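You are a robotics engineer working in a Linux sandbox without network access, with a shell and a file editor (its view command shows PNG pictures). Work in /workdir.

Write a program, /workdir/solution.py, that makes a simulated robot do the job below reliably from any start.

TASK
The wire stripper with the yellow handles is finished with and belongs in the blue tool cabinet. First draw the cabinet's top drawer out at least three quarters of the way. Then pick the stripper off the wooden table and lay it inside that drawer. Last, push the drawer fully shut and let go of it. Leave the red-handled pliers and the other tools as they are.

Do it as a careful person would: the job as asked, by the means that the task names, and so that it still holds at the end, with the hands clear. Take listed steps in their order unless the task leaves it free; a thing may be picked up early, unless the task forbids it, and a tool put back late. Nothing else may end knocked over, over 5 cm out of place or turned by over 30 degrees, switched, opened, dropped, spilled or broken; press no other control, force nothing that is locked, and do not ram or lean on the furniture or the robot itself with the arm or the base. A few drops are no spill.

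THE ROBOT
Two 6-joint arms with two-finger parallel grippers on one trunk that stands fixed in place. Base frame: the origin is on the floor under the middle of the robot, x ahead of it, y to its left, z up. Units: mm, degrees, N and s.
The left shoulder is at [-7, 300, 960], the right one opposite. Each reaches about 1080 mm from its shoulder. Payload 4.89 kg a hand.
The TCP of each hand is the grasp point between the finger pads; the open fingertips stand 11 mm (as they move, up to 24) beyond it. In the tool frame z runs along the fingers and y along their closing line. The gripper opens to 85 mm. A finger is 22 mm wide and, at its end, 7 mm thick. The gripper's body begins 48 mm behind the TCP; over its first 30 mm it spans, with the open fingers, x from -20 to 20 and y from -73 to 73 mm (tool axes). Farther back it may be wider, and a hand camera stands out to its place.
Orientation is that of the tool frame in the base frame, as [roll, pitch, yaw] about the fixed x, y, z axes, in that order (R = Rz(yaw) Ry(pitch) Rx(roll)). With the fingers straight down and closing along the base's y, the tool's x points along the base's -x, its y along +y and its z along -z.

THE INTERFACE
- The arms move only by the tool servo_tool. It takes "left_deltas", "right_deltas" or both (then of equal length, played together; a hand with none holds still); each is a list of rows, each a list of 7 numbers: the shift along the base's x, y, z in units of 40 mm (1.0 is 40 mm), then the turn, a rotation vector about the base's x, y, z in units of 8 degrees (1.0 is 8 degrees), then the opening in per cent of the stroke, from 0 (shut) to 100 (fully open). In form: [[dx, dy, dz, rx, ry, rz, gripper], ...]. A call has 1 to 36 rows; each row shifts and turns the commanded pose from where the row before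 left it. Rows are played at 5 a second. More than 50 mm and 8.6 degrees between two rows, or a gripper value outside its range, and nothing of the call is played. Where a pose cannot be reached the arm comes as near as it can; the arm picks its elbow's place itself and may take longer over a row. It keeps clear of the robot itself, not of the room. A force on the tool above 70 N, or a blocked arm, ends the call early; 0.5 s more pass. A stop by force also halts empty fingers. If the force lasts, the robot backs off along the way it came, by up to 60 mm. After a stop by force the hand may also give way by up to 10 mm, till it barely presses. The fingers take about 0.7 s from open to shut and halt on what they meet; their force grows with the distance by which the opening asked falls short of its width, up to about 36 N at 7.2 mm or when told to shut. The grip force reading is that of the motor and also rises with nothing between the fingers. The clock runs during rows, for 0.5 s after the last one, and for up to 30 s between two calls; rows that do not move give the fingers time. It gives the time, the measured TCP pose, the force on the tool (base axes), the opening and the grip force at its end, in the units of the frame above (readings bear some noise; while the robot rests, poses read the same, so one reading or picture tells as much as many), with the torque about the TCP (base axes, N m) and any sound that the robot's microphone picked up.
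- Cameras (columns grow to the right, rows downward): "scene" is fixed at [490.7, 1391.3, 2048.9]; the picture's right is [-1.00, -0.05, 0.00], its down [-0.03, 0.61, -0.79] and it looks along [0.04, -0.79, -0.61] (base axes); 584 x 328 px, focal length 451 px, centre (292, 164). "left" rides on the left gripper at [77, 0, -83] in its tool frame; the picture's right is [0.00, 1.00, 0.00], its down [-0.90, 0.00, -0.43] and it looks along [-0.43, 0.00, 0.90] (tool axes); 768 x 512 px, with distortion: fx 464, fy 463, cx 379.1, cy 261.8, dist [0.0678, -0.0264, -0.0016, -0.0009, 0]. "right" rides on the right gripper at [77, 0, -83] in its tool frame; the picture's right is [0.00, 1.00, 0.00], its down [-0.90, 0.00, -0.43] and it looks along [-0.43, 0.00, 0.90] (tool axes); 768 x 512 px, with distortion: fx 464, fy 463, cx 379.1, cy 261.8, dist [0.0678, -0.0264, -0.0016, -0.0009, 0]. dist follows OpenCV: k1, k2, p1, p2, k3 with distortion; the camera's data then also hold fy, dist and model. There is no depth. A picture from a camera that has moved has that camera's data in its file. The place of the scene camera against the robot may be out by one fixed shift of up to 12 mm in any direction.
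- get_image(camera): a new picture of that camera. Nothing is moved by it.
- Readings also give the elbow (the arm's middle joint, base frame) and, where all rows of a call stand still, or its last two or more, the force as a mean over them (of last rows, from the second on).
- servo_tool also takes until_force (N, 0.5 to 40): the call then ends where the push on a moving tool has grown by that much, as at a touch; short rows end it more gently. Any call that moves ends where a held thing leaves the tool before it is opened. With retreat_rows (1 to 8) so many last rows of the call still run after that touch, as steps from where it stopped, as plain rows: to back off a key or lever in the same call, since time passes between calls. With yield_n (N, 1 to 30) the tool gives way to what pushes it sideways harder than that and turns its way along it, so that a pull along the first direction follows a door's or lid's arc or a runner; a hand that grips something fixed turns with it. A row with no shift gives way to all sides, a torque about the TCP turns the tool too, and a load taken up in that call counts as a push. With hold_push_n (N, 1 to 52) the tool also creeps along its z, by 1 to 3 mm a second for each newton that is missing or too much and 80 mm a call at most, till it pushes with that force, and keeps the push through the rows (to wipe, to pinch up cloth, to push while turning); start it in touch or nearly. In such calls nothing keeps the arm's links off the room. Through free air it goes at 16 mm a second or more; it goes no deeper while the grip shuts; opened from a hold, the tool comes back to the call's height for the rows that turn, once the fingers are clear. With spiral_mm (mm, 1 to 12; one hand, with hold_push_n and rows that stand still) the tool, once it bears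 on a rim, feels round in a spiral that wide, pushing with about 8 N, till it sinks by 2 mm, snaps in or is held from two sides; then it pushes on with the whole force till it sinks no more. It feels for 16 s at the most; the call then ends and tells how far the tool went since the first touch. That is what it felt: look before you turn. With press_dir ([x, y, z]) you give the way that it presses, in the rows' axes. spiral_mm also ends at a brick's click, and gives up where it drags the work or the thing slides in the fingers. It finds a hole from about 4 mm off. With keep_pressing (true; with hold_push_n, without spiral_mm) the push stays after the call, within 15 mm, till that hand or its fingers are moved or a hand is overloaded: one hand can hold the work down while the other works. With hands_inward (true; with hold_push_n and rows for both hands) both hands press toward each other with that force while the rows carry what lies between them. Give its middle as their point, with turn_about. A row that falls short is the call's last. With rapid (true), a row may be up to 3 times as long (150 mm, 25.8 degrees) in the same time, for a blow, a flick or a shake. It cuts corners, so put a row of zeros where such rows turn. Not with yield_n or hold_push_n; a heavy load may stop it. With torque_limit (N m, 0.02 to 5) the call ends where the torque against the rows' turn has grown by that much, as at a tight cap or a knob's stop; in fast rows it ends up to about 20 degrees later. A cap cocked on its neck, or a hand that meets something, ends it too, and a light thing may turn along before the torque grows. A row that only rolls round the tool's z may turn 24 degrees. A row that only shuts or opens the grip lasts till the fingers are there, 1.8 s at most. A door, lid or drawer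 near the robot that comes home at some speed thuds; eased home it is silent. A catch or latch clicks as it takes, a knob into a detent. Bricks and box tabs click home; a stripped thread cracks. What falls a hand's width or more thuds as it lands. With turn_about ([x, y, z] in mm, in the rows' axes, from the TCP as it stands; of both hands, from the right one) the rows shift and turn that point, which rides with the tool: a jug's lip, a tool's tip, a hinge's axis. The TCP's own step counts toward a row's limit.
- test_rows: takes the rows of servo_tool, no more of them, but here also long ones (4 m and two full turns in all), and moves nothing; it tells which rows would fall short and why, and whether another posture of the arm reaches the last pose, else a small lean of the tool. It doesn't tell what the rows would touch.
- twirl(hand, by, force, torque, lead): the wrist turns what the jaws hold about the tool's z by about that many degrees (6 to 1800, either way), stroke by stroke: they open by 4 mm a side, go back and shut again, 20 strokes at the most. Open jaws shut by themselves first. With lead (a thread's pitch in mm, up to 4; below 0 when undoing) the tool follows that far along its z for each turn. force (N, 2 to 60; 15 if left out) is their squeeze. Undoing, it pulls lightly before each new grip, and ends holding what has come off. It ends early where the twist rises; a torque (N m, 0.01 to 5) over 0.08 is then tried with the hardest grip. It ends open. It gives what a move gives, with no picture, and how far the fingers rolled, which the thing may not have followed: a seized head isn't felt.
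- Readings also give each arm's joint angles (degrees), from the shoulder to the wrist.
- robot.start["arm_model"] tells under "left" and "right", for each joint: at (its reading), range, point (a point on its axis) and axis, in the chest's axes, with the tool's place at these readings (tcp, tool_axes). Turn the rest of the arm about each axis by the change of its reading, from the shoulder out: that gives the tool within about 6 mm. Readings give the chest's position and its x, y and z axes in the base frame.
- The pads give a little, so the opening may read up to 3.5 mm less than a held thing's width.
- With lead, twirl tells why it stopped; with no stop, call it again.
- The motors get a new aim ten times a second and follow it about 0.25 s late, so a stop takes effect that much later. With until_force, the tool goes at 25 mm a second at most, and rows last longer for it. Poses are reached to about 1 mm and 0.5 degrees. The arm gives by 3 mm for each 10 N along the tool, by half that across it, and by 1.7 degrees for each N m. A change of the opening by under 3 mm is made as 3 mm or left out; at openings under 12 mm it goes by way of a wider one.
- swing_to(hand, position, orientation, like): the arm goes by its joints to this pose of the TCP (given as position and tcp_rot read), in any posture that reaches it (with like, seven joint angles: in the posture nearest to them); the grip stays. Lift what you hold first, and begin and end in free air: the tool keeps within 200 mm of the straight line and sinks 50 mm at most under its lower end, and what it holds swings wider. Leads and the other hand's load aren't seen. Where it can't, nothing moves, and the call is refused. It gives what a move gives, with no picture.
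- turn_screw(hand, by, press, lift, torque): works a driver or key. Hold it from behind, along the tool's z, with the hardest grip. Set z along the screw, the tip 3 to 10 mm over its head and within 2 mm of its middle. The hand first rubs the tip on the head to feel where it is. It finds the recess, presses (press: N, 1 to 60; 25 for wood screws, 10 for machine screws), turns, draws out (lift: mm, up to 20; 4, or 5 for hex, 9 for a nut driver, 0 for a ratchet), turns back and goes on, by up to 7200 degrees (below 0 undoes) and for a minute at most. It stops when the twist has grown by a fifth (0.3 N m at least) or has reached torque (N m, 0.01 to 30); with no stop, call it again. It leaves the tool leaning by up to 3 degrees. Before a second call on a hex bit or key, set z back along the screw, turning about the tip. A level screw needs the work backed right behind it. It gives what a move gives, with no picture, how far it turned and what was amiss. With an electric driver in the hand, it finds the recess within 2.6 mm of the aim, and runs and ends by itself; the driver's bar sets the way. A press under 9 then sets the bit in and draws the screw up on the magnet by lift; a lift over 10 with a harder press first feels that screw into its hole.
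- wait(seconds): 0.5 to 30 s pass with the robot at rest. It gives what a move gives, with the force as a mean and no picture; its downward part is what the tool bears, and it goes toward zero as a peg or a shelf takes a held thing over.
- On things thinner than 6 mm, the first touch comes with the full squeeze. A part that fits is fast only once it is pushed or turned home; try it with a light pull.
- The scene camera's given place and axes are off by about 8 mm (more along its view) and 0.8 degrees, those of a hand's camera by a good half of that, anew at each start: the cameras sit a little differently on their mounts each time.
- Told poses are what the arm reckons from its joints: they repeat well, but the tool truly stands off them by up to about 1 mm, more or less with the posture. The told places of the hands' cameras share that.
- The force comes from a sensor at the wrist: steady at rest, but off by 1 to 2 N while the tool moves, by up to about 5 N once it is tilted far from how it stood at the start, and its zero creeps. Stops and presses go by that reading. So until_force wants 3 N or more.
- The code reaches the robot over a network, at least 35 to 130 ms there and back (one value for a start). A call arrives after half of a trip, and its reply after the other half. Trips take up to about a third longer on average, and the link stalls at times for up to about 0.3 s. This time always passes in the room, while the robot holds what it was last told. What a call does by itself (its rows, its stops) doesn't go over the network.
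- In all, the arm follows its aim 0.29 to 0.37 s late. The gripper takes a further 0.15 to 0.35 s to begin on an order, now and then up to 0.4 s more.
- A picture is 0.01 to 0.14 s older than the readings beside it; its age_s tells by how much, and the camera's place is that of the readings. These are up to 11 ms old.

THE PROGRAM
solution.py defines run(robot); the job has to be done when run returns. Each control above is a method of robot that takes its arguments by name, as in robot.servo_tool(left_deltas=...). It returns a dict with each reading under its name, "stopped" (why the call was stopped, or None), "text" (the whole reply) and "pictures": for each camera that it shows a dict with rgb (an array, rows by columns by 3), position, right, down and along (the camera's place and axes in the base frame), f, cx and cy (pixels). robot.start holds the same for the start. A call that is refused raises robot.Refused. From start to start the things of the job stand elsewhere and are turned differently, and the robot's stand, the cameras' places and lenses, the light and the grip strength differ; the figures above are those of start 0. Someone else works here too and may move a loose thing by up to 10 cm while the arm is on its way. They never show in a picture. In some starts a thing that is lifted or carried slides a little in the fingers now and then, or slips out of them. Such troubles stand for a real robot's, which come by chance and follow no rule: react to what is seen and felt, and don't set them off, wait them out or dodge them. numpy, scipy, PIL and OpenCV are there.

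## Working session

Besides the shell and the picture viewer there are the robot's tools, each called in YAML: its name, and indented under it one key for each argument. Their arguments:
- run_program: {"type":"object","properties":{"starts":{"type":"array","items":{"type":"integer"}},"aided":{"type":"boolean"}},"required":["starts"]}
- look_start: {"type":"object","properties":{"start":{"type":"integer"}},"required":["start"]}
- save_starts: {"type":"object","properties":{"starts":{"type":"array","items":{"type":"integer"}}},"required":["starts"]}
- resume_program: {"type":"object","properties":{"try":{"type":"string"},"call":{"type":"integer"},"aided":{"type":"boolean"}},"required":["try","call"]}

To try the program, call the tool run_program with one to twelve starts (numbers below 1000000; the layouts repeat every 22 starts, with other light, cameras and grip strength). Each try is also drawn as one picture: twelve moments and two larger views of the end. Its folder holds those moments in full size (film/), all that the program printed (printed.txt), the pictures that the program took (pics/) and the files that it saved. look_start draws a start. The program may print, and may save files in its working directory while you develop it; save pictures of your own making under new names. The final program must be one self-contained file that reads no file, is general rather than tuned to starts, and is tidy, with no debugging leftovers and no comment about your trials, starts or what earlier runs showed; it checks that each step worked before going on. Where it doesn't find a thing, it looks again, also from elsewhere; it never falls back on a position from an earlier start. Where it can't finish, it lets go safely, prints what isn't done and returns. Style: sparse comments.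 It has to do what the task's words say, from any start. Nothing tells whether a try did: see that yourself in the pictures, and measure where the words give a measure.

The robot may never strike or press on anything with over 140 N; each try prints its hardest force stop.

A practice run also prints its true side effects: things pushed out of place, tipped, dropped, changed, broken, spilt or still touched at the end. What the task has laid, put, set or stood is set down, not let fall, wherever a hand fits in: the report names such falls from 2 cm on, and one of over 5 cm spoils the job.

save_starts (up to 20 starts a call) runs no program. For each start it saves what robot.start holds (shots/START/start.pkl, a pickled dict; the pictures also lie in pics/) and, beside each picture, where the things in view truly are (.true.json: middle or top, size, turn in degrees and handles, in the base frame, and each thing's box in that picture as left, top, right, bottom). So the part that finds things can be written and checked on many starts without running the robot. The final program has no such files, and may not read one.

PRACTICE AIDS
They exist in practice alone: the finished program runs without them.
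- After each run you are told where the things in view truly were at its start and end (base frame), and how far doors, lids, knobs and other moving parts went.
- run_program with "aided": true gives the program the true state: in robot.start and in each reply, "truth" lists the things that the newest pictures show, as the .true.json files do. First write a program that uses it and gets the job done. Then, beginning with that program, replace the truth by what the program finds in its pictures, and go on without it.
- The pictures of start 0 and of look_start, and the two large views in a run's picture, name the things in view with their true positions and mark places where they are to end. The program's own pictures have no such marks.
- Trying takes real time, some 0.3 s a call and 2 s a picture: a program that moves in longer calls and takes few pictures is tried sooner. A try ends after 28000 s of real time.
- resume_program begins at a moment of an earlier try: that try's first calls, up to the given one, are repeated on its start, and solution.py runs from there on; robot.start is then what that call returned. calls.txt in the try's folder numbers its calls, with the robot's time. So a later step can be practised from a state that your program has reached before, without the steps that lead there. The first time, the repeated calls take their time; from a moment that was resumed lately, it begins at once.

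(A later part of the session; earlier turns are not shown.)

View /workdir/dev/m_slip235.png

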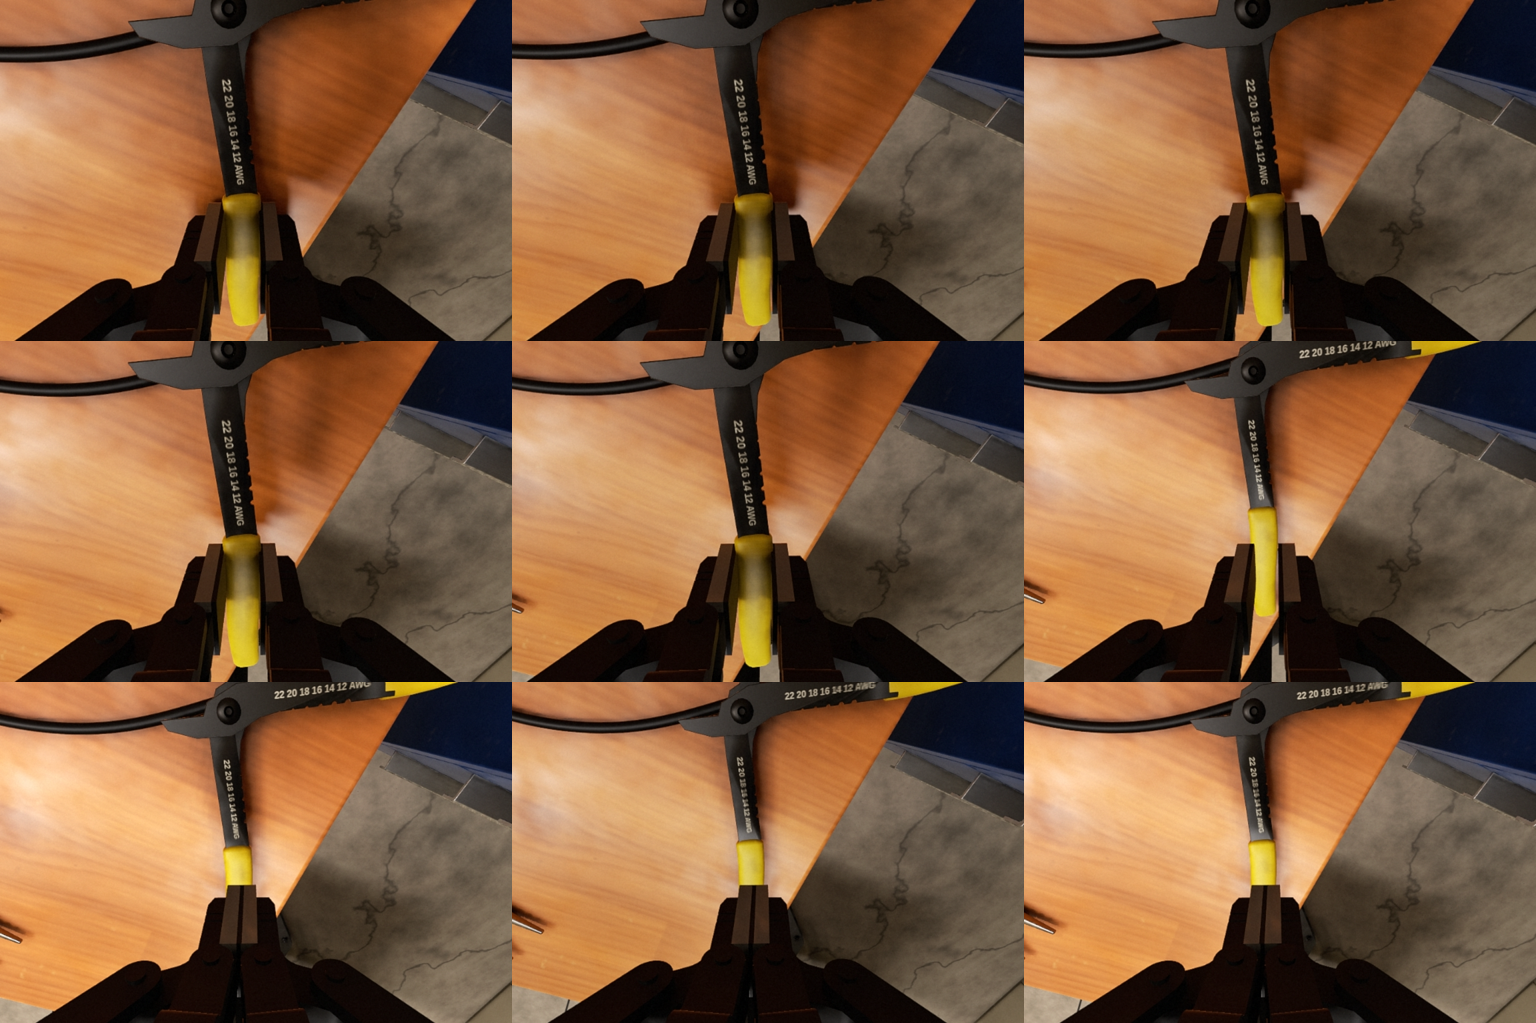

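```bash
cd /workdir; cmp solution.py dev/sol_v5.py && echo same; python3 -m py_compile solution.py && echo compiles; grep -nE "open\(|pickle|truth|imwrite|\.save\(" solution.py
```

```text
same
compiles
```

run_program:
  starts: [301,304,307,310,315,317,318,319,323,325,328,329]

```text
start 301: the program ran to its end; ended at 198 s after 73 calls; force stops 0; side effects: none; picture: runs/029_start301/film.png
truly, at the start (base frame, mm): top tool cabinet drawer middle [901.0, -320.0, 872.0], slid to 0.0 (shut 0.0, open 375.0); wire stripper middle [688.0, 209.0, 768.0], turned -150.0 degrees; stripper handle middle [778.0, 167.0, 765.0], turned to 90.0 degrees (shut 7.0, open 105.0); pliers handle middle [599.0, 362.0, 764.0], turned to 34.0 degrees (shut 0.0, open 48.0); plug tail middle [739.0, 312.0, 766.0]; ferrite bead middle [765.0, 295.0, 768.0], turned -38.0 degrees; long-nose pliers middle [567.0, 365.0, 765.0], turned 81.0 degrees; barrel plug middle [717.0, 334.0, 764.0], turned -57.0 degrees
truly, at the end (base frame, mm): top tool cabinet drawer middle [901.0, -320.0, 872.0], slid to -0.0 (shut 0.0, open 375.0); wire stripper middle [876.0, -216.0, 858.0], turned -24.0 degrees; medium claw finger middle [537.0, 563.0, 1069.0], turned to 0.0 degrees (shut 26.0, open -9.0); short claw finger middle [676.0, 520.0, 1074.0], turned to 0.0 degrees (shut 26.0, open -9.0)
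truly, parts that move: top tool cabinet drawer slides from 0 (shut) to 375 (open) mm: 0 at the start, 0 to 307 on the way, -0 at the end; stripper handle turns from 7 (shut) to 105 (open) degrees: 90 at the start, 89.9 to 90.4 on the way, 89.9 at the end; pliers handle turns from 0 (shut) to 48 (open) degrees: 34 at the start, 34 to 34 on the way, 34 at the end; medium claw finger turns from 26 (shut) to -9 (open) degrees: 0 at the start, 0 to 0 on the way, 0 at the end; short claw finger turns from 26 (shut) to -9 (open) degrees: 0 at the start, 0 to 0 on the way, 0 at the end; second tool cabinet drawer slides from 0 (shut) to 375 (open) mm: 0 at the start, 0 to 0 on the way, 0 at the end; third tool cabinet drawer slides from 0 (shut) to 375 (open) mm: 0 at the start, 0 to 0 on the way, 0 at the end; fourth tool cabinet drawer slides from 0 (shut) to 375 (open) mm: 0 at the start, 0 to 0 on the way, 0 at the end
Done: the stripper lies in the top drawer, which is shut.

start 304: the program ran to its end; ended at 183 s after 71 calls; force stops 0; side effects: none; picture: runs/029_start304/film.png
truly, at the start (base frame, mm): top tool cabinet drawer middle [951.0, -270.0, 872.0], slid to 0.0 (shut 0.0, open 375.0); wire stripper middle [646.0, 272.0, 766.0], turned 6.0 degrees; stripper handle middle [580.0, 348.0, 766.0], turned to 90.0 degrees (shut 7.0, open 105.0)
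truly, at the end (base frame, mm): top tool cabinet drawer middle [951.0, -270.0, 872.0], slid to 0.0 (shut 0.0, open 375.0); wire stripper middle [917.0, -150.0, 858.0], turned -35.0 degrees; medium claw finger middle [588.0, 613.0, 1069.0], turned to 0.0 degrees (shut 26.0, open -9.0); short claw finger middle [726.0, 570.0, 1074.0], turned to 0.0 degrees (shut 26.0, open -9.0)
truly, parts that move: top tool cabinet drawer slides from 0 (shut) to 375 (open) mm: 0 at the start, 0 to 306.6 on the way, 0 at the end; stripper handle turns from 7 (shut) to 105 (open) degrees: 90 at the start, 90 to 90 on the way, 90 at the end; medium claw finger turns from 26 (shut) to -9 (open) degrees: 0 at the start, 0 to 0 on the way, 0 at the end; short claw finger turns from 26 (shut) to -9 (open) degrees: 0 at the start, 0 to 0 on the way, 0 at the end; second tool cabinet drawer slides from 0 (shut) to 375 (open) mm: 0 at the start, 0 to 0 on the way, 0 at the end; third tool cabinet drawer slides from 0 (shut) to 375 (open) mm: 0 at the start, 0 to 0 on the way, 0 at the end; fourth tool cabinet drawer slides from 0 (shut) to 375 (open) mm: 0 at the start, 0 to 0 on the way, 0 at the end; claw hub slides from -16 (shut) to 5 (open) mm: -0 at the start, -0 to -0 on the way, -0 at the end
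Done: the stripper lies in the top drawer, which is shut.

start 307: the program ran to its end; ended at 190 s after 72 calls; force stops 0; side effects: none; picture: runs/029_start307/film.png
truly, at the start (base frame, mm): top tool cabinet drawer middle [901.0, -370.0, 872.0], slid to 0.0 (shut 0.0, open 375.0); wire stripper middle [668.0, 171.0, 768.0], turned 61.0 degrees; stripper handle middle [569.0, 160.0, 766.0], turned to 90.1 degrees (shut 7.0, open 105.0)
truly, at the end (base frame, mm): top tool cabinet drawer middle [901.0, -370.0, 872.0], slid to 0.0 (shut 0.0, open 375.0); wire stripper middle [939.0, -277.0, 858.0], turned 9.0 degrees; medium claw finger middle [538.0, 513.0, 1069.0], turned to 0.0 degrees (shut 26.0, open -9.0); short claw finger middle [676.0, 470.0, 1074.0], turned to 0.0 degrees (shut 26.0, open -9.0)
truly, parts that move: top tool cabinet drawer slides from 0 (shut) to 375 (open) mm: 0 at the start, 0 to 306.8 on the way, 0 at the end; stripper handle turns from 7 (shut) to 105 (open) degrees: 90.1 at the start, 90.1 to 90.4 on the way, 90.3 at the end; medium claw finger turns from 26 (shut) to -9 (open) degrees: 0 at the start, 0 to 0 on the way, 0 at the end; short claw finger turns from 26 (shut) to -9 (open) degrees: 0 at the start, 0 to 0 on the way, 0 at the end; second tool cabinet drawer slides from 0 (shut) to 375 (open) mm: 0 at the start, 0 to 0 on the way, 0 at the end; third tool cabinet drawer slides from 0 (shut) to 375 (open) mm: 0 at the start, 0 to 0 on the way, 0 at the end; fourth tool cabinet drawer slides from 0 (shut) to 375 (open) mm: 0 at the start, 0 to 0 on the way, 0 at the end; pliers handle turns from 0 (shut) to 48 (open) degrees: 34 at the start, 34 to 34 on the way, 34 at the end
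Done: the stripper lies in the top drawer, which is shut.

start 310: the program ran to its end; ended at 189 s after 72 calls; force stops 0; side effects: none; picture: runs/029_start310/film.png
truly, at the start (base frame, mm): top tool cabinet drawer middle [934.0, 482.0, 872.0], slid to 0.0 (shut 0.0, open 375.0); wire stripper middle [376.0, 701.0, 766.0], turned -68.0 degrees; stripper handle middle [430.0, 785.0, 766.0], turned to 90.0 degrees (shut 7.0, open 105.0); ferrite bead middle [403.0, 820.0, 768.0], turned 7.0 degrees; plug tail middle [373.0, 814.0, 766.0]; adapter plug middle [544.0, 832.0, 769.0], turned -25.0 degrees
truly, at the end (base frame, mm): top tool cabinet drawer middle [934.0, 482.0, 872.0], slid to -0.0 (shut 0.0, open 375.0); wire stripper middle [826.0, 536.0, 858.0], turned 11.0 degrees
truly, parts that move: top tool cabinet drawer slides from 0 (shut) to 375 (open) mm: 0 at the start, 0 to 307 on the way, -0 at the end; stripper handle turns from 7 (shut) to 105 (open) degrees: 90 at the start, 90 to 90.9 on the way, 90.9 at the end; second tool cabinet drawer slides from 0 (shut) to 375 (open) mm: 0 at the start, 0 to 0 on the way, 0 at the end; third tool cabinet drawer slides from 0 (shut) to 375 (open) mm: 0 at the start, 0 to 0 on the way, 0 at the end; fourth tool cabinet drawer slides from 0 (shut) to 375 (open) mm: 0 at the start, 0 to 0 on the way, 0 at the end; short claw finger turns from 26 (shut) to -9 (open) degrees: 0 at the start, 0 to 0 on the way, 0 at the end; medium claw finger turns from 26 (shut) to -9 (open) degrees: 0 at the start, 0 to 0 on the way, 0 at the end; pliers handle turns from 0 (shut) to 48 (open) degrees: 34 at the start, 34 to 34 on the way, 34 at the end
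Done: the stripper lies in the top drawer, which is shut.

start 315: the program ran to its end; ended at 186 s after 71 calls; force stops 0; side effects: none; picture: runs/029_start315/film.png
truly, at the start (base frame, mm): top tool cabinet drawer middle [901.0, -320.0, 872.0], slid to 0.0 (shut 0.0, open 375.0); wire stripper middle [668.0, 230.0, 766.0], turned -70.0 degrees
truly, at the end (base frame, mm): top tool cabinet drawer middle [901.0, -320.0, 872.0], slid to 0.0 (shut 0.0, open 375.0); wire stripper middle [865.0, -200.0, 858.0], turned -35.0 degrees; short claw finger middle [676.0, 520.0, 1074.0], turned to 0.0 degrees (shut 26.0, open -9.0)
truly, parts that move: top tool cabinet drawer slides from 0 (shut) to 375 (open) mm: 0 at the start, 0 to 307.5 on the way, 0 at the end; short claw finger turns from 26 (shut) to -9 (open) degrees: 0 at the start, 0 to 0 on the way, 0 at the end; second tool cabinet drawer slides from 0 (shut) to 375 (open) mm: 0 at the start, 0 to 0 on the way, 0 at the end; third tool cabinet drawer slides from 0 (shut) to 375 (open) mm: 0 at the start, 0 to 0 on the way, 0 at the end; stripper handle turns from 7 (shut) to 105 (open) degrees: 89.8 at the start, 89.8 to 91.2 on the way, 91.2 at the end; fourth tool cabinet drawer slides from 0 (shut) to 375 (open) mm: 0 at the start, 0 to 0 on the way, 0 at the end; claw hub slides from -16 (shut) to 5 (open) mm: -0 at the start, -0 to -0 on the way, -0 at the end; pliers handle turns from 0 (shut) to 48 (open) degrees: 34 at the start, 34 to 34 on the way, 34 at the end
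Done: the stripper lies in the top drawer, which is shut.

start 317: the program ran to its end; ended at 179 s after 71 calls; force stops 0; side effects: none; picture: runs/029_start317/film.png
truly, at the start (base frame, mm): top tool cabinet drawer middle [951.0, -320.0, 872.0], slid to 0.0 (shut 0.0, open 375.0); wire stripper middle [755.0, 217.0, 768.0], turned 13.0 degrees
truly, at the end (base frame, mm): top tool cabinet drawer middle [951.0, -320.0, 872.0], slid to 0.0 (shut 0.0, open 375.0); wire stripper middle [985.0, -225.0, 858.0], turned 10.0 degrees; medium claw finger middle [587.0, 563.0, 1069.0], turned to 0.0 degrees (shut 26.0, open -9.0); short claw finger middle [726.0, 520.0, 1074.0], turned to 0.0 degrees (shut 26.0, open -9.0); long claw finger middle [696.0, 667.0, 1062.0], turned to 0.0 degrees (shut 26.0, open -9.0)
truly, parts that move: top tool cabinet drawer slides from 0 (shut) to 375 (open) mm: 0 at the start, 0 to 306.6 on the way, 0 at the end; medium claw finger turns from 26 (shut) to -9 (open) degrees: 0 at the start, 0 to 0 on the way, 0 at the end; long claw finger turns from 26 (shut) to -9 (open) degrees: 0 at the start, 0 to 0 on the way, 0 at the end; second tool cabinet drawer slides from 0 (shut) to 375 (open) mm: 0 at the start, 0 to 0 on the way, 0 at the end; third tool cabinet drawer slides from 0 (shut) to 375 (open) mm: 0 at the start, 0 to 0 on the way, 0 at the end; stripper handle turns from 7 (shut) to 105 (open) degrees: 88.4 at the start, 88.4 to 90 on the way, 90 at the end; fourth tool cabinet drawer slides from 0 (shut) to 375 (open) mm: 0 at the start, 0 to 0 on the way, 0 at the end; short claw finger turns from 26 (shut) to -9 (open) degrees: 0 at the start, 0 to 0 on the way, 0 at the end
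Done: the stripper lies in the top drawer, which is shut.

start 318: the program ran to its end; ended at 183 s after 72 calls; force stops 0; side effects: none; picture: runs/029_start318/film.png
truly, at the start (base frame, mm): top tool cabinet drawer middle [1001.0, -270.0, 872.0], slid to 0.0 (shut 0.0, open 375.0); wire stripper middle [792.0, 254.0, 766.0], turned -17.0 degrees
truly, at the end (base frame, mm): top tool cabinet drawer middle [1001.0, -270.0, 872.0], slid to 0.0 (shut 0.0, open 375.0); wire stripper middle [964.0, -144.0, 858.0], turned -34.0 degrees
truly, parts that move: top tool cabinet drawer slides from 0 (shut) to 375 (open) mm: 0 at the start, 0 to 307.3 on the way, 0 at the end; second tool cabinet drawer slides from 0 (shut) to 375 (open) mm: 0 at the start, 0 to 0 on the way, 0 at the end; third tool cabinet drawer slides from 0 (shut) to 375 (open) mm: 0 at the start, 0 to 0 on the way, 0 at the end; fourth tool cabinet drawer slides from 0 (shut) to 375 (open) mm: 0 at the start, 0 to 0 on the way, 0 at the end; stripper handle turns from 7 (shut) to 105 (open) degrees: 85.9 at the start, 48.3 to 87.1 on the way, 48.3 at the end; claw hub slides from -16 (shut) to 5 (open) mm: -0 at the start, -0 to -0 on the way, -0 at the end; pliers handle turns from 0 (shut) to 48 (open) degrees: 34 at the start, 34 to 34 on the way, 34 at the end; thumb screw turns from -900 (shut) to 540 (open) degrees: 0 at the start, 0 to 0 on the way, 0 at the end
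Done: the stripper lies in the top drawer, which is shut.

start 319: the program ran to its end; ended at 194 s after 71 calls; force stops 0; side effects: none; picture: runs/029_start319/film.png
truly, at the start (base frame, mm): top tool cabinet drawer middle [951.0, -320.0, 872.0], slid to 0.0 (shut 0.0, open 375.0); wire stripper middle [725.0, 222.0, 768.0], turned -161.0 degrees
truly, at the end (base frame, mm): top tool cabinet drawer middle [951.0, -320.0, 872.0], slid to -0.0 (shut 0.0, open 375.0); wire stripper middle [915.0, -200.0, 858.0], turned -34.0 degrees; medium claw finger middle [587.0, 563.0, 1069.0], turned to 0.0 degrees (shut 26.0, open -9.0); short claw finger middle [726.0, 520.0, 1074.0], turned to 0.0 degrees (shut 26.0, open -9.0); long claw finger middle [696.0, 667.0, 1062.0], turned to 0.0 degrees (shut 26.0, open -9.0)
truly, parts that move: top tool cabinet drawer slides from 0 (shut) to 375 (open) mm: 0 at the start, 0 to 307.6 on the way, -0 at the end; medium claw finger turns from 26 (shut) to -9 (open) degrees: 0 at the start, 0 to 0 on the way, 0 at the end; short claw finger turns from 26 (shut) to -9 (open) degrees: 0 at the start, 0 to 0 on the way, 0 at the end; long claw finger turns from 26 (shut) to -9 (open) degrees: 0 at the start, 0 to 0 on the way, 0 at the end; stripper handle turns from 7 (shut) to 105 (open) degrees: 90.2 at the start, 89.8 to 90.2 on the way, 89.8 at the end; second tool cabinet drawer slides from 0 (shut) to 375 (open) mm: 0 at the start, 0 to 0 on the way, 0 at the end; third tool cabinet drawer slides from 0 (shut) to 375 (open) mm: 0 at the start, 0 to 0 on the way, 0 at the end; fourth tool cabinet drawer slides from 0 (shut) to 375 (open) mm: 0 at the start, 0 to 0 on the way, 0 at the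 end
Done: the stripper lies in the top drawer, which is shut.

start 323: the program ran to its end; ended at 194 s after 72 calls; force stops 0; side effects: none; picture: runs/029_start323/film.png
truly, at the start (base frame, mm): top tool cabinet drawer middle [901.0, -320.0, 872.0], slid to 0.0 (shut 0.0, open 375.0); wire stripper middle [688.0, 209.0, 768.0], turned -150.0 degrees
truly, at the end (base frame, mm): top tool cabinet drawer middle [901.0, -320.0, 872.0], slid to -0.0 (shut 0.0, open 375.0); wire stripper middle [858.0, -193.0, 858.0], turned -39.0 degrees; medium claw finger middle [537.0, 563.0, 1069.0], turned to 0.0 degrees (shut 26.0, open -9.0); short claw finger middle [676.0, 520.0, 1074.0], turned to 0.0 degrees (shut 26.0, open -9.0); long claw finger middle [646.0, 667.0, 1062.0], turned to 0.0 degrees (shut 26.0, open -9.0); claw hub middle [618.0, 576.0, 956.0], slid to -0.0 (shut -16.0, open 5.0)
truly, parts that move: top tool cabinet drawer slides from 0 (shut) to 375 (open) mm: 0 at the start, 0 to 306.6 on the way, -0 at the end; short claw finger turns from 26 (shut) to -9 (open) degrees: 0 at the start, 0 to 0 on the way, 0 at the end; claw hub slides from -16 (shut) to 5 (open) mm: -0 at the start, -0 to -0 on the way, -0 at the end; stripper handle turns from 7 (shut) to 105 (open) degrees: 90 at the start, 89.7 to 90 on the way, 89.7 at the end; second tool cabinet drawer slides from 0 (shut) to 375 (open) mm: 0 at the start, 0 to 0 on the way, 0 at the end; third tool cabinet drawer slides from 0 (shut) to 375 (open) mm: 0 at the start, 0 to 0 on the way, 0 at the end; fourth tool cabinet drawer slides from 0 (shut) to 375 (open) mm: 0 at the start, 0 to 0 on the way, 0 at the end; medium claw finger turns from 26 (shut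) to -9 (open) degrees: 0 at the start, 0 to 0 on the way, 0 at the end
Done: the stripper lies in the top drawer, which is shut.

start 325: the program ran to its end; ended at 182 s after 73 calls; force stops 0; side effects: none; picture: runs/029_start325/film.png
truly, at the start (base frame, mm): top tool cabinet drawer middle [901.0, -320.0, 872.0], slid to 0.0 (shut 0.0, open 375.0); wire stripper middle [665.0, 199.0, 766.0], turned 4.0 degrees; stripper handle middle [602.0, 276.0, 766.0], turned to 90.0 degrees (shut 7.0, open 105.0)
truly, at the end (base frame, mm): top tool cabinet drawer middle [901.0, -320.0, 872.0], slid to -0.0 (shut 0.0, open 375.0); wire stripper middle [866.0, -206.0, 858.0], turned -34.0 degrees
truly, parts that move: top tool cabinet drawer slides from 0 (shut) to 375 (open) mm: 0 at the start, 0 to 306.8 on the way, -0 at the end; stripper handle turns from 7 (shut) to 105 (open) degrees: 90 at the start, 90 to 90.9 on the way, 90.9 at the end; second tool cabinet drawer slides from 0 (shut) to 375 (open) mm: 0 at the start, 0 to 0 on the way, 0 at the end; third tool cabinet drawer slides from 0 (shut) to 375 (open) mm: 0 at the start, 0 to 0 on the way, 0 at the end; fourth tool cabinet drawer slides from 0 (shut) to 375 (open) mm: 0 at the start, 0 to 0 on the way, 0 at the end; pliers handle turns from 0 (shut) to 48 (open) degrees: 34 at the start, 34 to 34 on the way, 34 at the end; claw hub slides from -16 (shut) to 5 (open) mm: -0 at the start, -0 to -0 on the way, -0 at the end; thumb screw turns from -900 (shut) to 540 (open) degrees: 0 at the start, 0 to 0 on the way, 0 at the end
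Done: the stripper lies in the top drawer, which is shut.

start 328: the program ran to its end; ended at 198 s after 73 calls; force stops 0; side effects: none; picture: runs/029_start328/film.png
truly, at the start (base frame, mm): top tool cabinet drawer middle [901.0, -320.0, 872.0], slid to 0.0 (shut 0.0, open 375.0); wire stripper middle [621.0, 254.0, 766.0], turned -177.0 degrees; stripper handle middle [683.0, 176.0, 765.0], turned to 90.0 degrees (shut 7.0, open 105.0)
truly, at the end (base frame, mm): top tool cabinet drawer middle [901.0, -320.0, 872.0], slid to -0.0 (shut 0.0, open 375.0); wire stripper middle [947.0, -226.0, 858.0], turned 8.0 degrees; medium claw finger middle [538.0, 563.0, 1069.0], turned to 0.0 degrees (shut 26.0, open -9.0); short claw finger middle [676.0, 520.0, 1074.0], turned to 0.0 degrees (shut 26.0, open -9.0); claw hub middle [618.0, 576.0, 956.0], slid to -0.0 (shut -16.0, open 5.0)
truly, parts that move: top tool cabinet drawer slides from 0 (shut) to 375 (open) mm: 0 at the start, 0 to 306.9 on the way, -0 at the end; stripper handle turns from 7 (shut) to 105 (open) degrees: 90 at the start, 90 to 91.1 on the way, 91.1 at the end; medium claw finger turns from 26 (shut) to -9 (open) degrees: 0 at the start, 0 to 0 on the way, 0 at the end; short claw finger turns from 26 (shut) to -9 (open) degrees: 0 at the start, 0 to 0 on the way, 0 at the end; claw hub slides from -16 (shut) to 5 (open) mm: -0 at the start, -0 to -0 on the way, -0 at the end; second tool cabinet drawer slides from 0 (shut) to 375 (open) mm: 0 at the start, 0 to 0 on the way, 0 at the end; third tool cabinet drawer slides from 0 (shut) to 375 (open) mm: 0 at the start, 0 to 0 on the way, 0 at the end; fourth tool cabinet drawer slides from 0 (shut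) to 375 (open) mm: 0 at the start, 0 to 0 on the way, 0 at the end
Done: the stripper lies in the top drawer, which is shut.

start 329: the program ran to its end; ended at 224 s after 76 calls; force stops 0; side effects: none; picture: runs/029_start329/film.png
truly, at the start (base frame, mm): top tool cabinet drawer middle [901.0, -370.0, 872.0], slid to 0.0 (shut 0.0, open 375.0); wire stripper middle [668.0, 171.0, 768.0], turned 61.0 degrees; stripper handle middle [569.0, 160.0, 766.0], turned to 90.1 degrees (shut 7.0, open 105.0)
truly, at the end (base frame, mm): top tool cabinet drawer middle [901.0, -370.0, 872.0], slid to -0.0 (shut 0.0, open 375.0); wire stripper middle [941.0, -271.0, 866.0], turned 18.0 degrees
truly, parts that move: top tool cabinet drawer slides from 0 (shut) to 375 (open) mm: 0 at the start, 0 to 306.9 on the way, -0 at the end; stripper handle turns from 7 (shut) to 105 (open) degrees: 90.1 at the start, 73.9 to 90.2 on the way, 80.8 at the end; second tool cabinet drawer slides from 0 (shut) to 375 (open) mm: 0 at the start, 0 to 0 on the way, 0 at the end; third tool cabinet drawer slides from 0 (shut) to 375 (open) mm: 0 at the start, 0 to 0 on the way, 0 at the end; fourth tool cabinet drawer slides from 0 (shut) to 375 (open) mm: 0 at the start, 0 to 0 on the way, 0 at the end; short claw finger turns from 26 (shut) to -9 (open) degrees: 0 at the start, 0 to 0 on the way, 0 at the end; pliers handle turns from 0 (shut) to 48 (open) degrees: 34 at the start, 34 to 34 on the way, 34 at the end; claw hub slides from -16 (shut) to 5 (open) mm: -0 at the start, -0 to -0 on the way, -0 at the end
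Done: the stripper lies in the top drawer, which is shut.
```

```bash
cd /workdir; cut -c1-170 runs/029_start329/calls.txt | sed -n 20,80p; ls runs/029_start329/pics | grep png; cat runs/029_start329/printed.txt; grep -il "left the tool" runs/029_*/calls.txt; grep -c Setback runs/029_*/printed.txt
```

```text
20 61.6 s get_image
21 63.7 s servo_tool
22 63.8 s get_image
23 66.0 s servo_tool
24 66.0 s get_image
25 69.6 s get_image
26 71.2 s servo_tool
27 73.9 s servo_tool
28 74.0 s get_image
29 76.9 s servo_tool
30 78.4 s servo_tool
31 78.5 s get_image
32 80.5 s servo_tool
33 80.5 s get_image
34 82.3 s servo_tool
35 82.4 s get_image
36 90.6 s servo_tool
37 92.7 s servo_tool
38 92.8 s get_image
39 94.0 s servo_tool
40 97.1 s servo_tool
41 100.0 s servo_tool
42 102.3 s servo_tool
43 104.9 s servo_tool
44 108.0 s servo_tool
45 116.0 s servo_tool
46 121.0 s servo_tool
47 128.9 s servo_tool
48 136.9 s servo_tool
49 144.8 s servo_tool
50 149.1 s servo_tool
51 151.1 s servo_tool
52 156.2 s servo_tool
53 158.8 s servo_tool
54 160.9 s servo_tool
55 163.0 s servo_tool
56 164.8 s servo_tool
57 168.9 s servo_tool
58 169.0 s get_image
59 171.0 s servo_tool
60 171.1 s get_image
61 173.3 s servo_tool
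62 173.3 s get_image
63 179.4 s servo_tool
64 183.6 s servo_tool
65 188.9 s swing_to
66 191.4 s servo_tool
67 193.4 s servo_tool
68 195.5 s servo_tool
69 196.9 s servo_tool
70 208.9 s servo_tool
71 212.9 s servo_tool
72 215.1 s servo_tool
73 216.8 s servo_tool
74 219.3 s servo_tool
75 224.4 s swing_to
000_left.png
000_right.png
000_scene.png
005_left.png
029_left.png
031_left.png
033_left.png
034_scene.png
037_left.png
041_left.png
043_left.png
046_left.png
050_left.png
079_left.png
081_left.png
083_left.png
Done: the stripper lies in the top drawer, which is shut.
runs/029_start301/printed.txt:0
runs/029_start304/printed.txt:0
runs/029_start307/printed.txt:0
runs/029_start310/printed.txt:0
runs/029_start315/printed.txt:0
runs/029_start317/printed.txt:0
runs/029_start318/printed.txt:0
runs/029_start319/printed.txt:0
runs/029_start323/printed.txt:0
runs/029_start325/printed.txt:0
runs/029_start328/printed.txt:0
runs/029_start329/printed.txt:0
```

View /workdir/runs/029_start329/film.png

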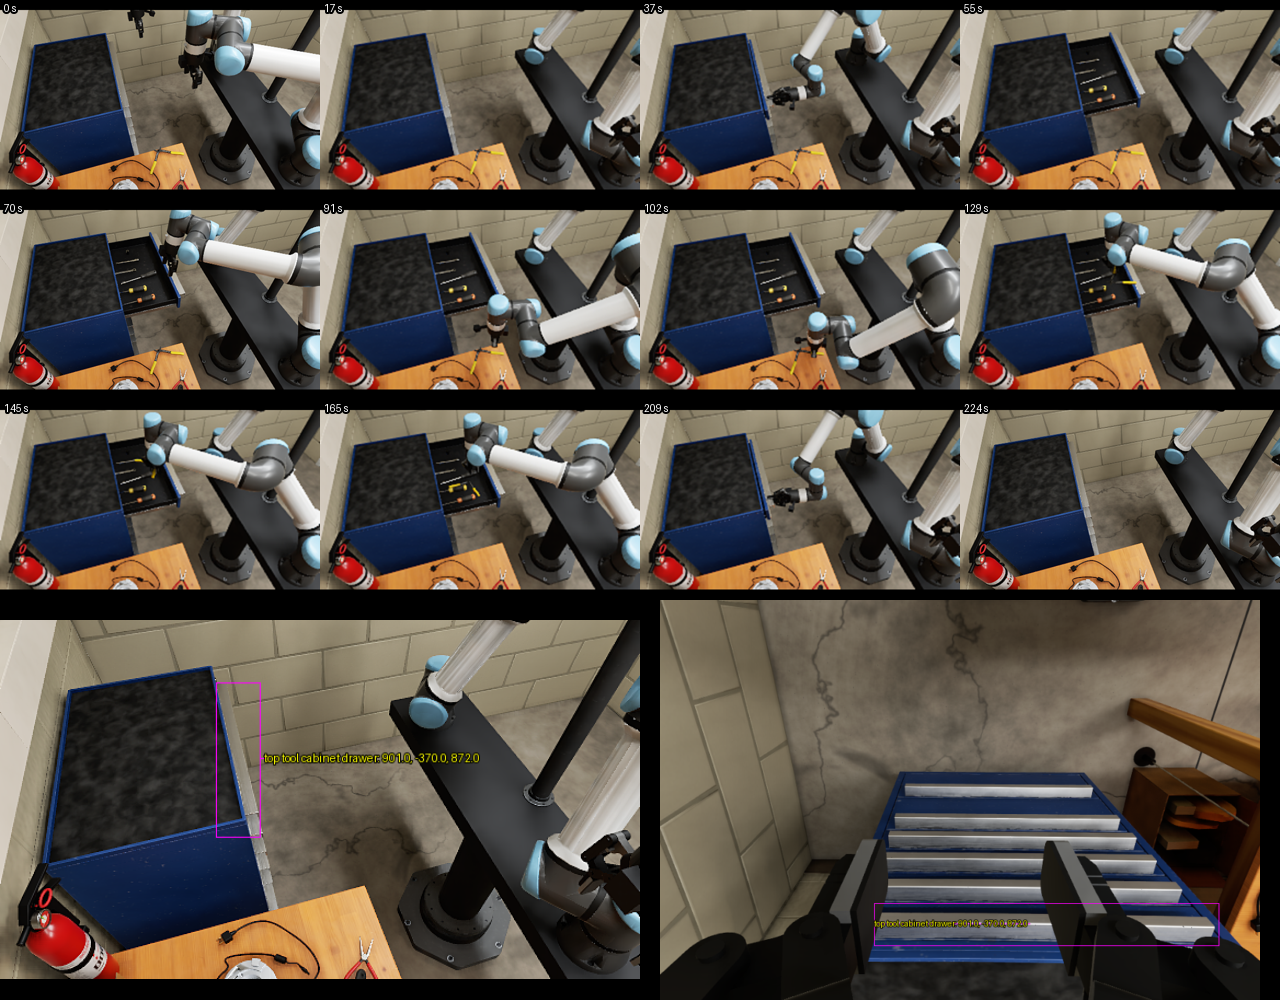

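```bash
cd /workdir; python3 - <<'E'
from PIL import Image
import glob
a=sorted(glob.glob('runs/029_start329/pics/*left.png'))
b=sorted(glob.glob('runs/029_start318/pics/*left.png'))
fs=[a[2],a[-3],b[2],b[-3]]
m=Image.new('RGB',(1536,1024))
for i,f in enumerate(fs): m.paste(Image.open(f),((i%2)*768,(i//2)*512))
m.save('dev/m_329.png')
E
```

```text
(no output)
```

View /workdir/dev/m_329.png

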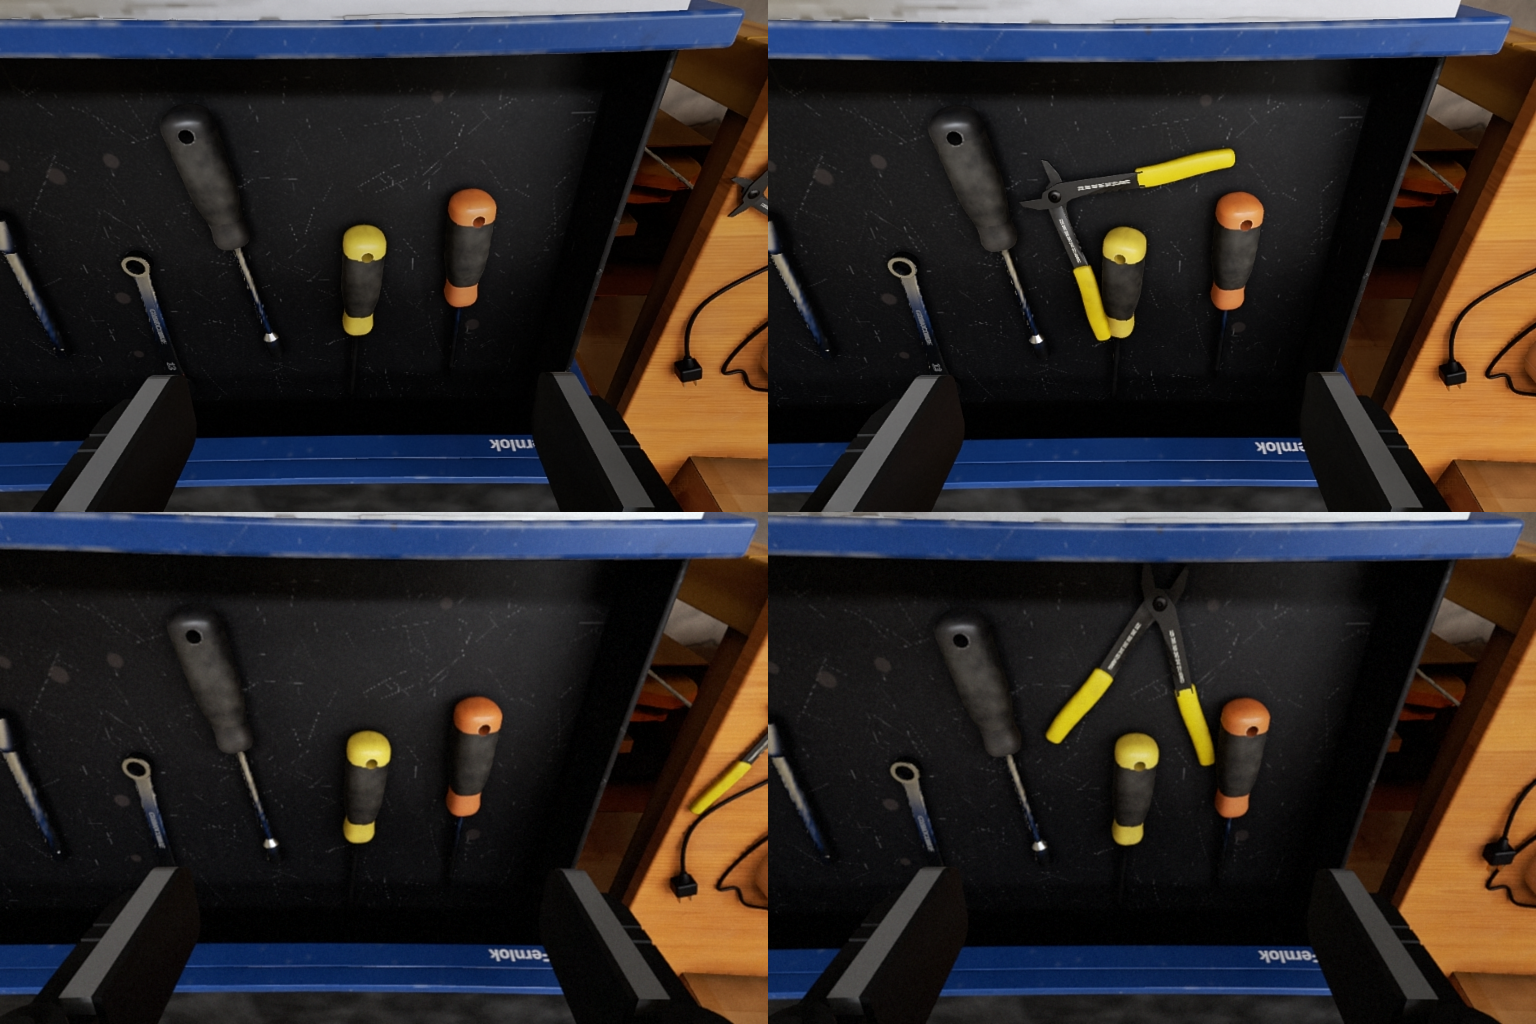

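```bash
cd /workdir; cmp solution.py dev/sol_v5.py && echo same; ls runs/027_start235; cat runs/027_start235/printed.txt; for d in runs/026_* runs/027_* runs/029_*; do n=$(grep -c Setback $d/printed.txt); [ "$n" != 0 ] && echo "$d: $(tr '\n' ' ' < $d/printed.txt)"; done; grep -l "^Done" runs/026_*/printed.txt runs/027_*/printed.txt runs/029_*/printed.txt | wc -l
```

```text
same
calls.txt
film
film.png
pics
printed.txt
solution.py
Setback: the left hand did not get to [664. 198. 824.]: stopped in row 8 (left hand): the held thing left the tool; the commanded pose is now the measured one.
Not done: laying the stripper in it, shutting the drawer (the stripper was not found).
runs/026_start227: Setback: the left hand did not get to [ 706.  281. 1025.]: stopped in row 7 (left hand): the held thing left the tool; the commanded pose is now the measured one. Done: the stripper lies in the top drawer, which is shut. 
runs/026_start229: Setback: the left hand did not get to [684. 284. 824.]: stopped in row 8 (left hand): the held thing left the tool; the commanded pose is now the measured one. Done: the stripper lies in the top drawer, which is shut. 
runs/026_start230: Setback: the left hand did not get to [814. 245. 825.]: stopped in row 8 (left hand): the held thing left the tool; the commanded pose is now the measured one. Done: the stripper lies in the top drawer, which is shut. 
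runs/027_start231: Setback: the left hand did not get to [693. 214. 824.]: stopped in row 8 (left hand): the held thing left the tool; the commanded pose is now the measured one. Done: the stripper lies in the top drawer, which is shut. 
runs/027_start232: Setback: the left hand did not get to [ 647. -171. 1025.]: stopped in row 9 (left hand): the held thing left the tool; the commanded pose is now the measured one. Done: the stripper lies in the top drawer, which is shut. 
runs/027_start235: Setback: the left hand did not get to [664. 198. 824.]: stopped in row 8 (left hand): the held thing left the tool; the commanded pose is now the measured one. Not done: laying the stripper in it, shutting the drawer (the stripper was not found). 
33
```

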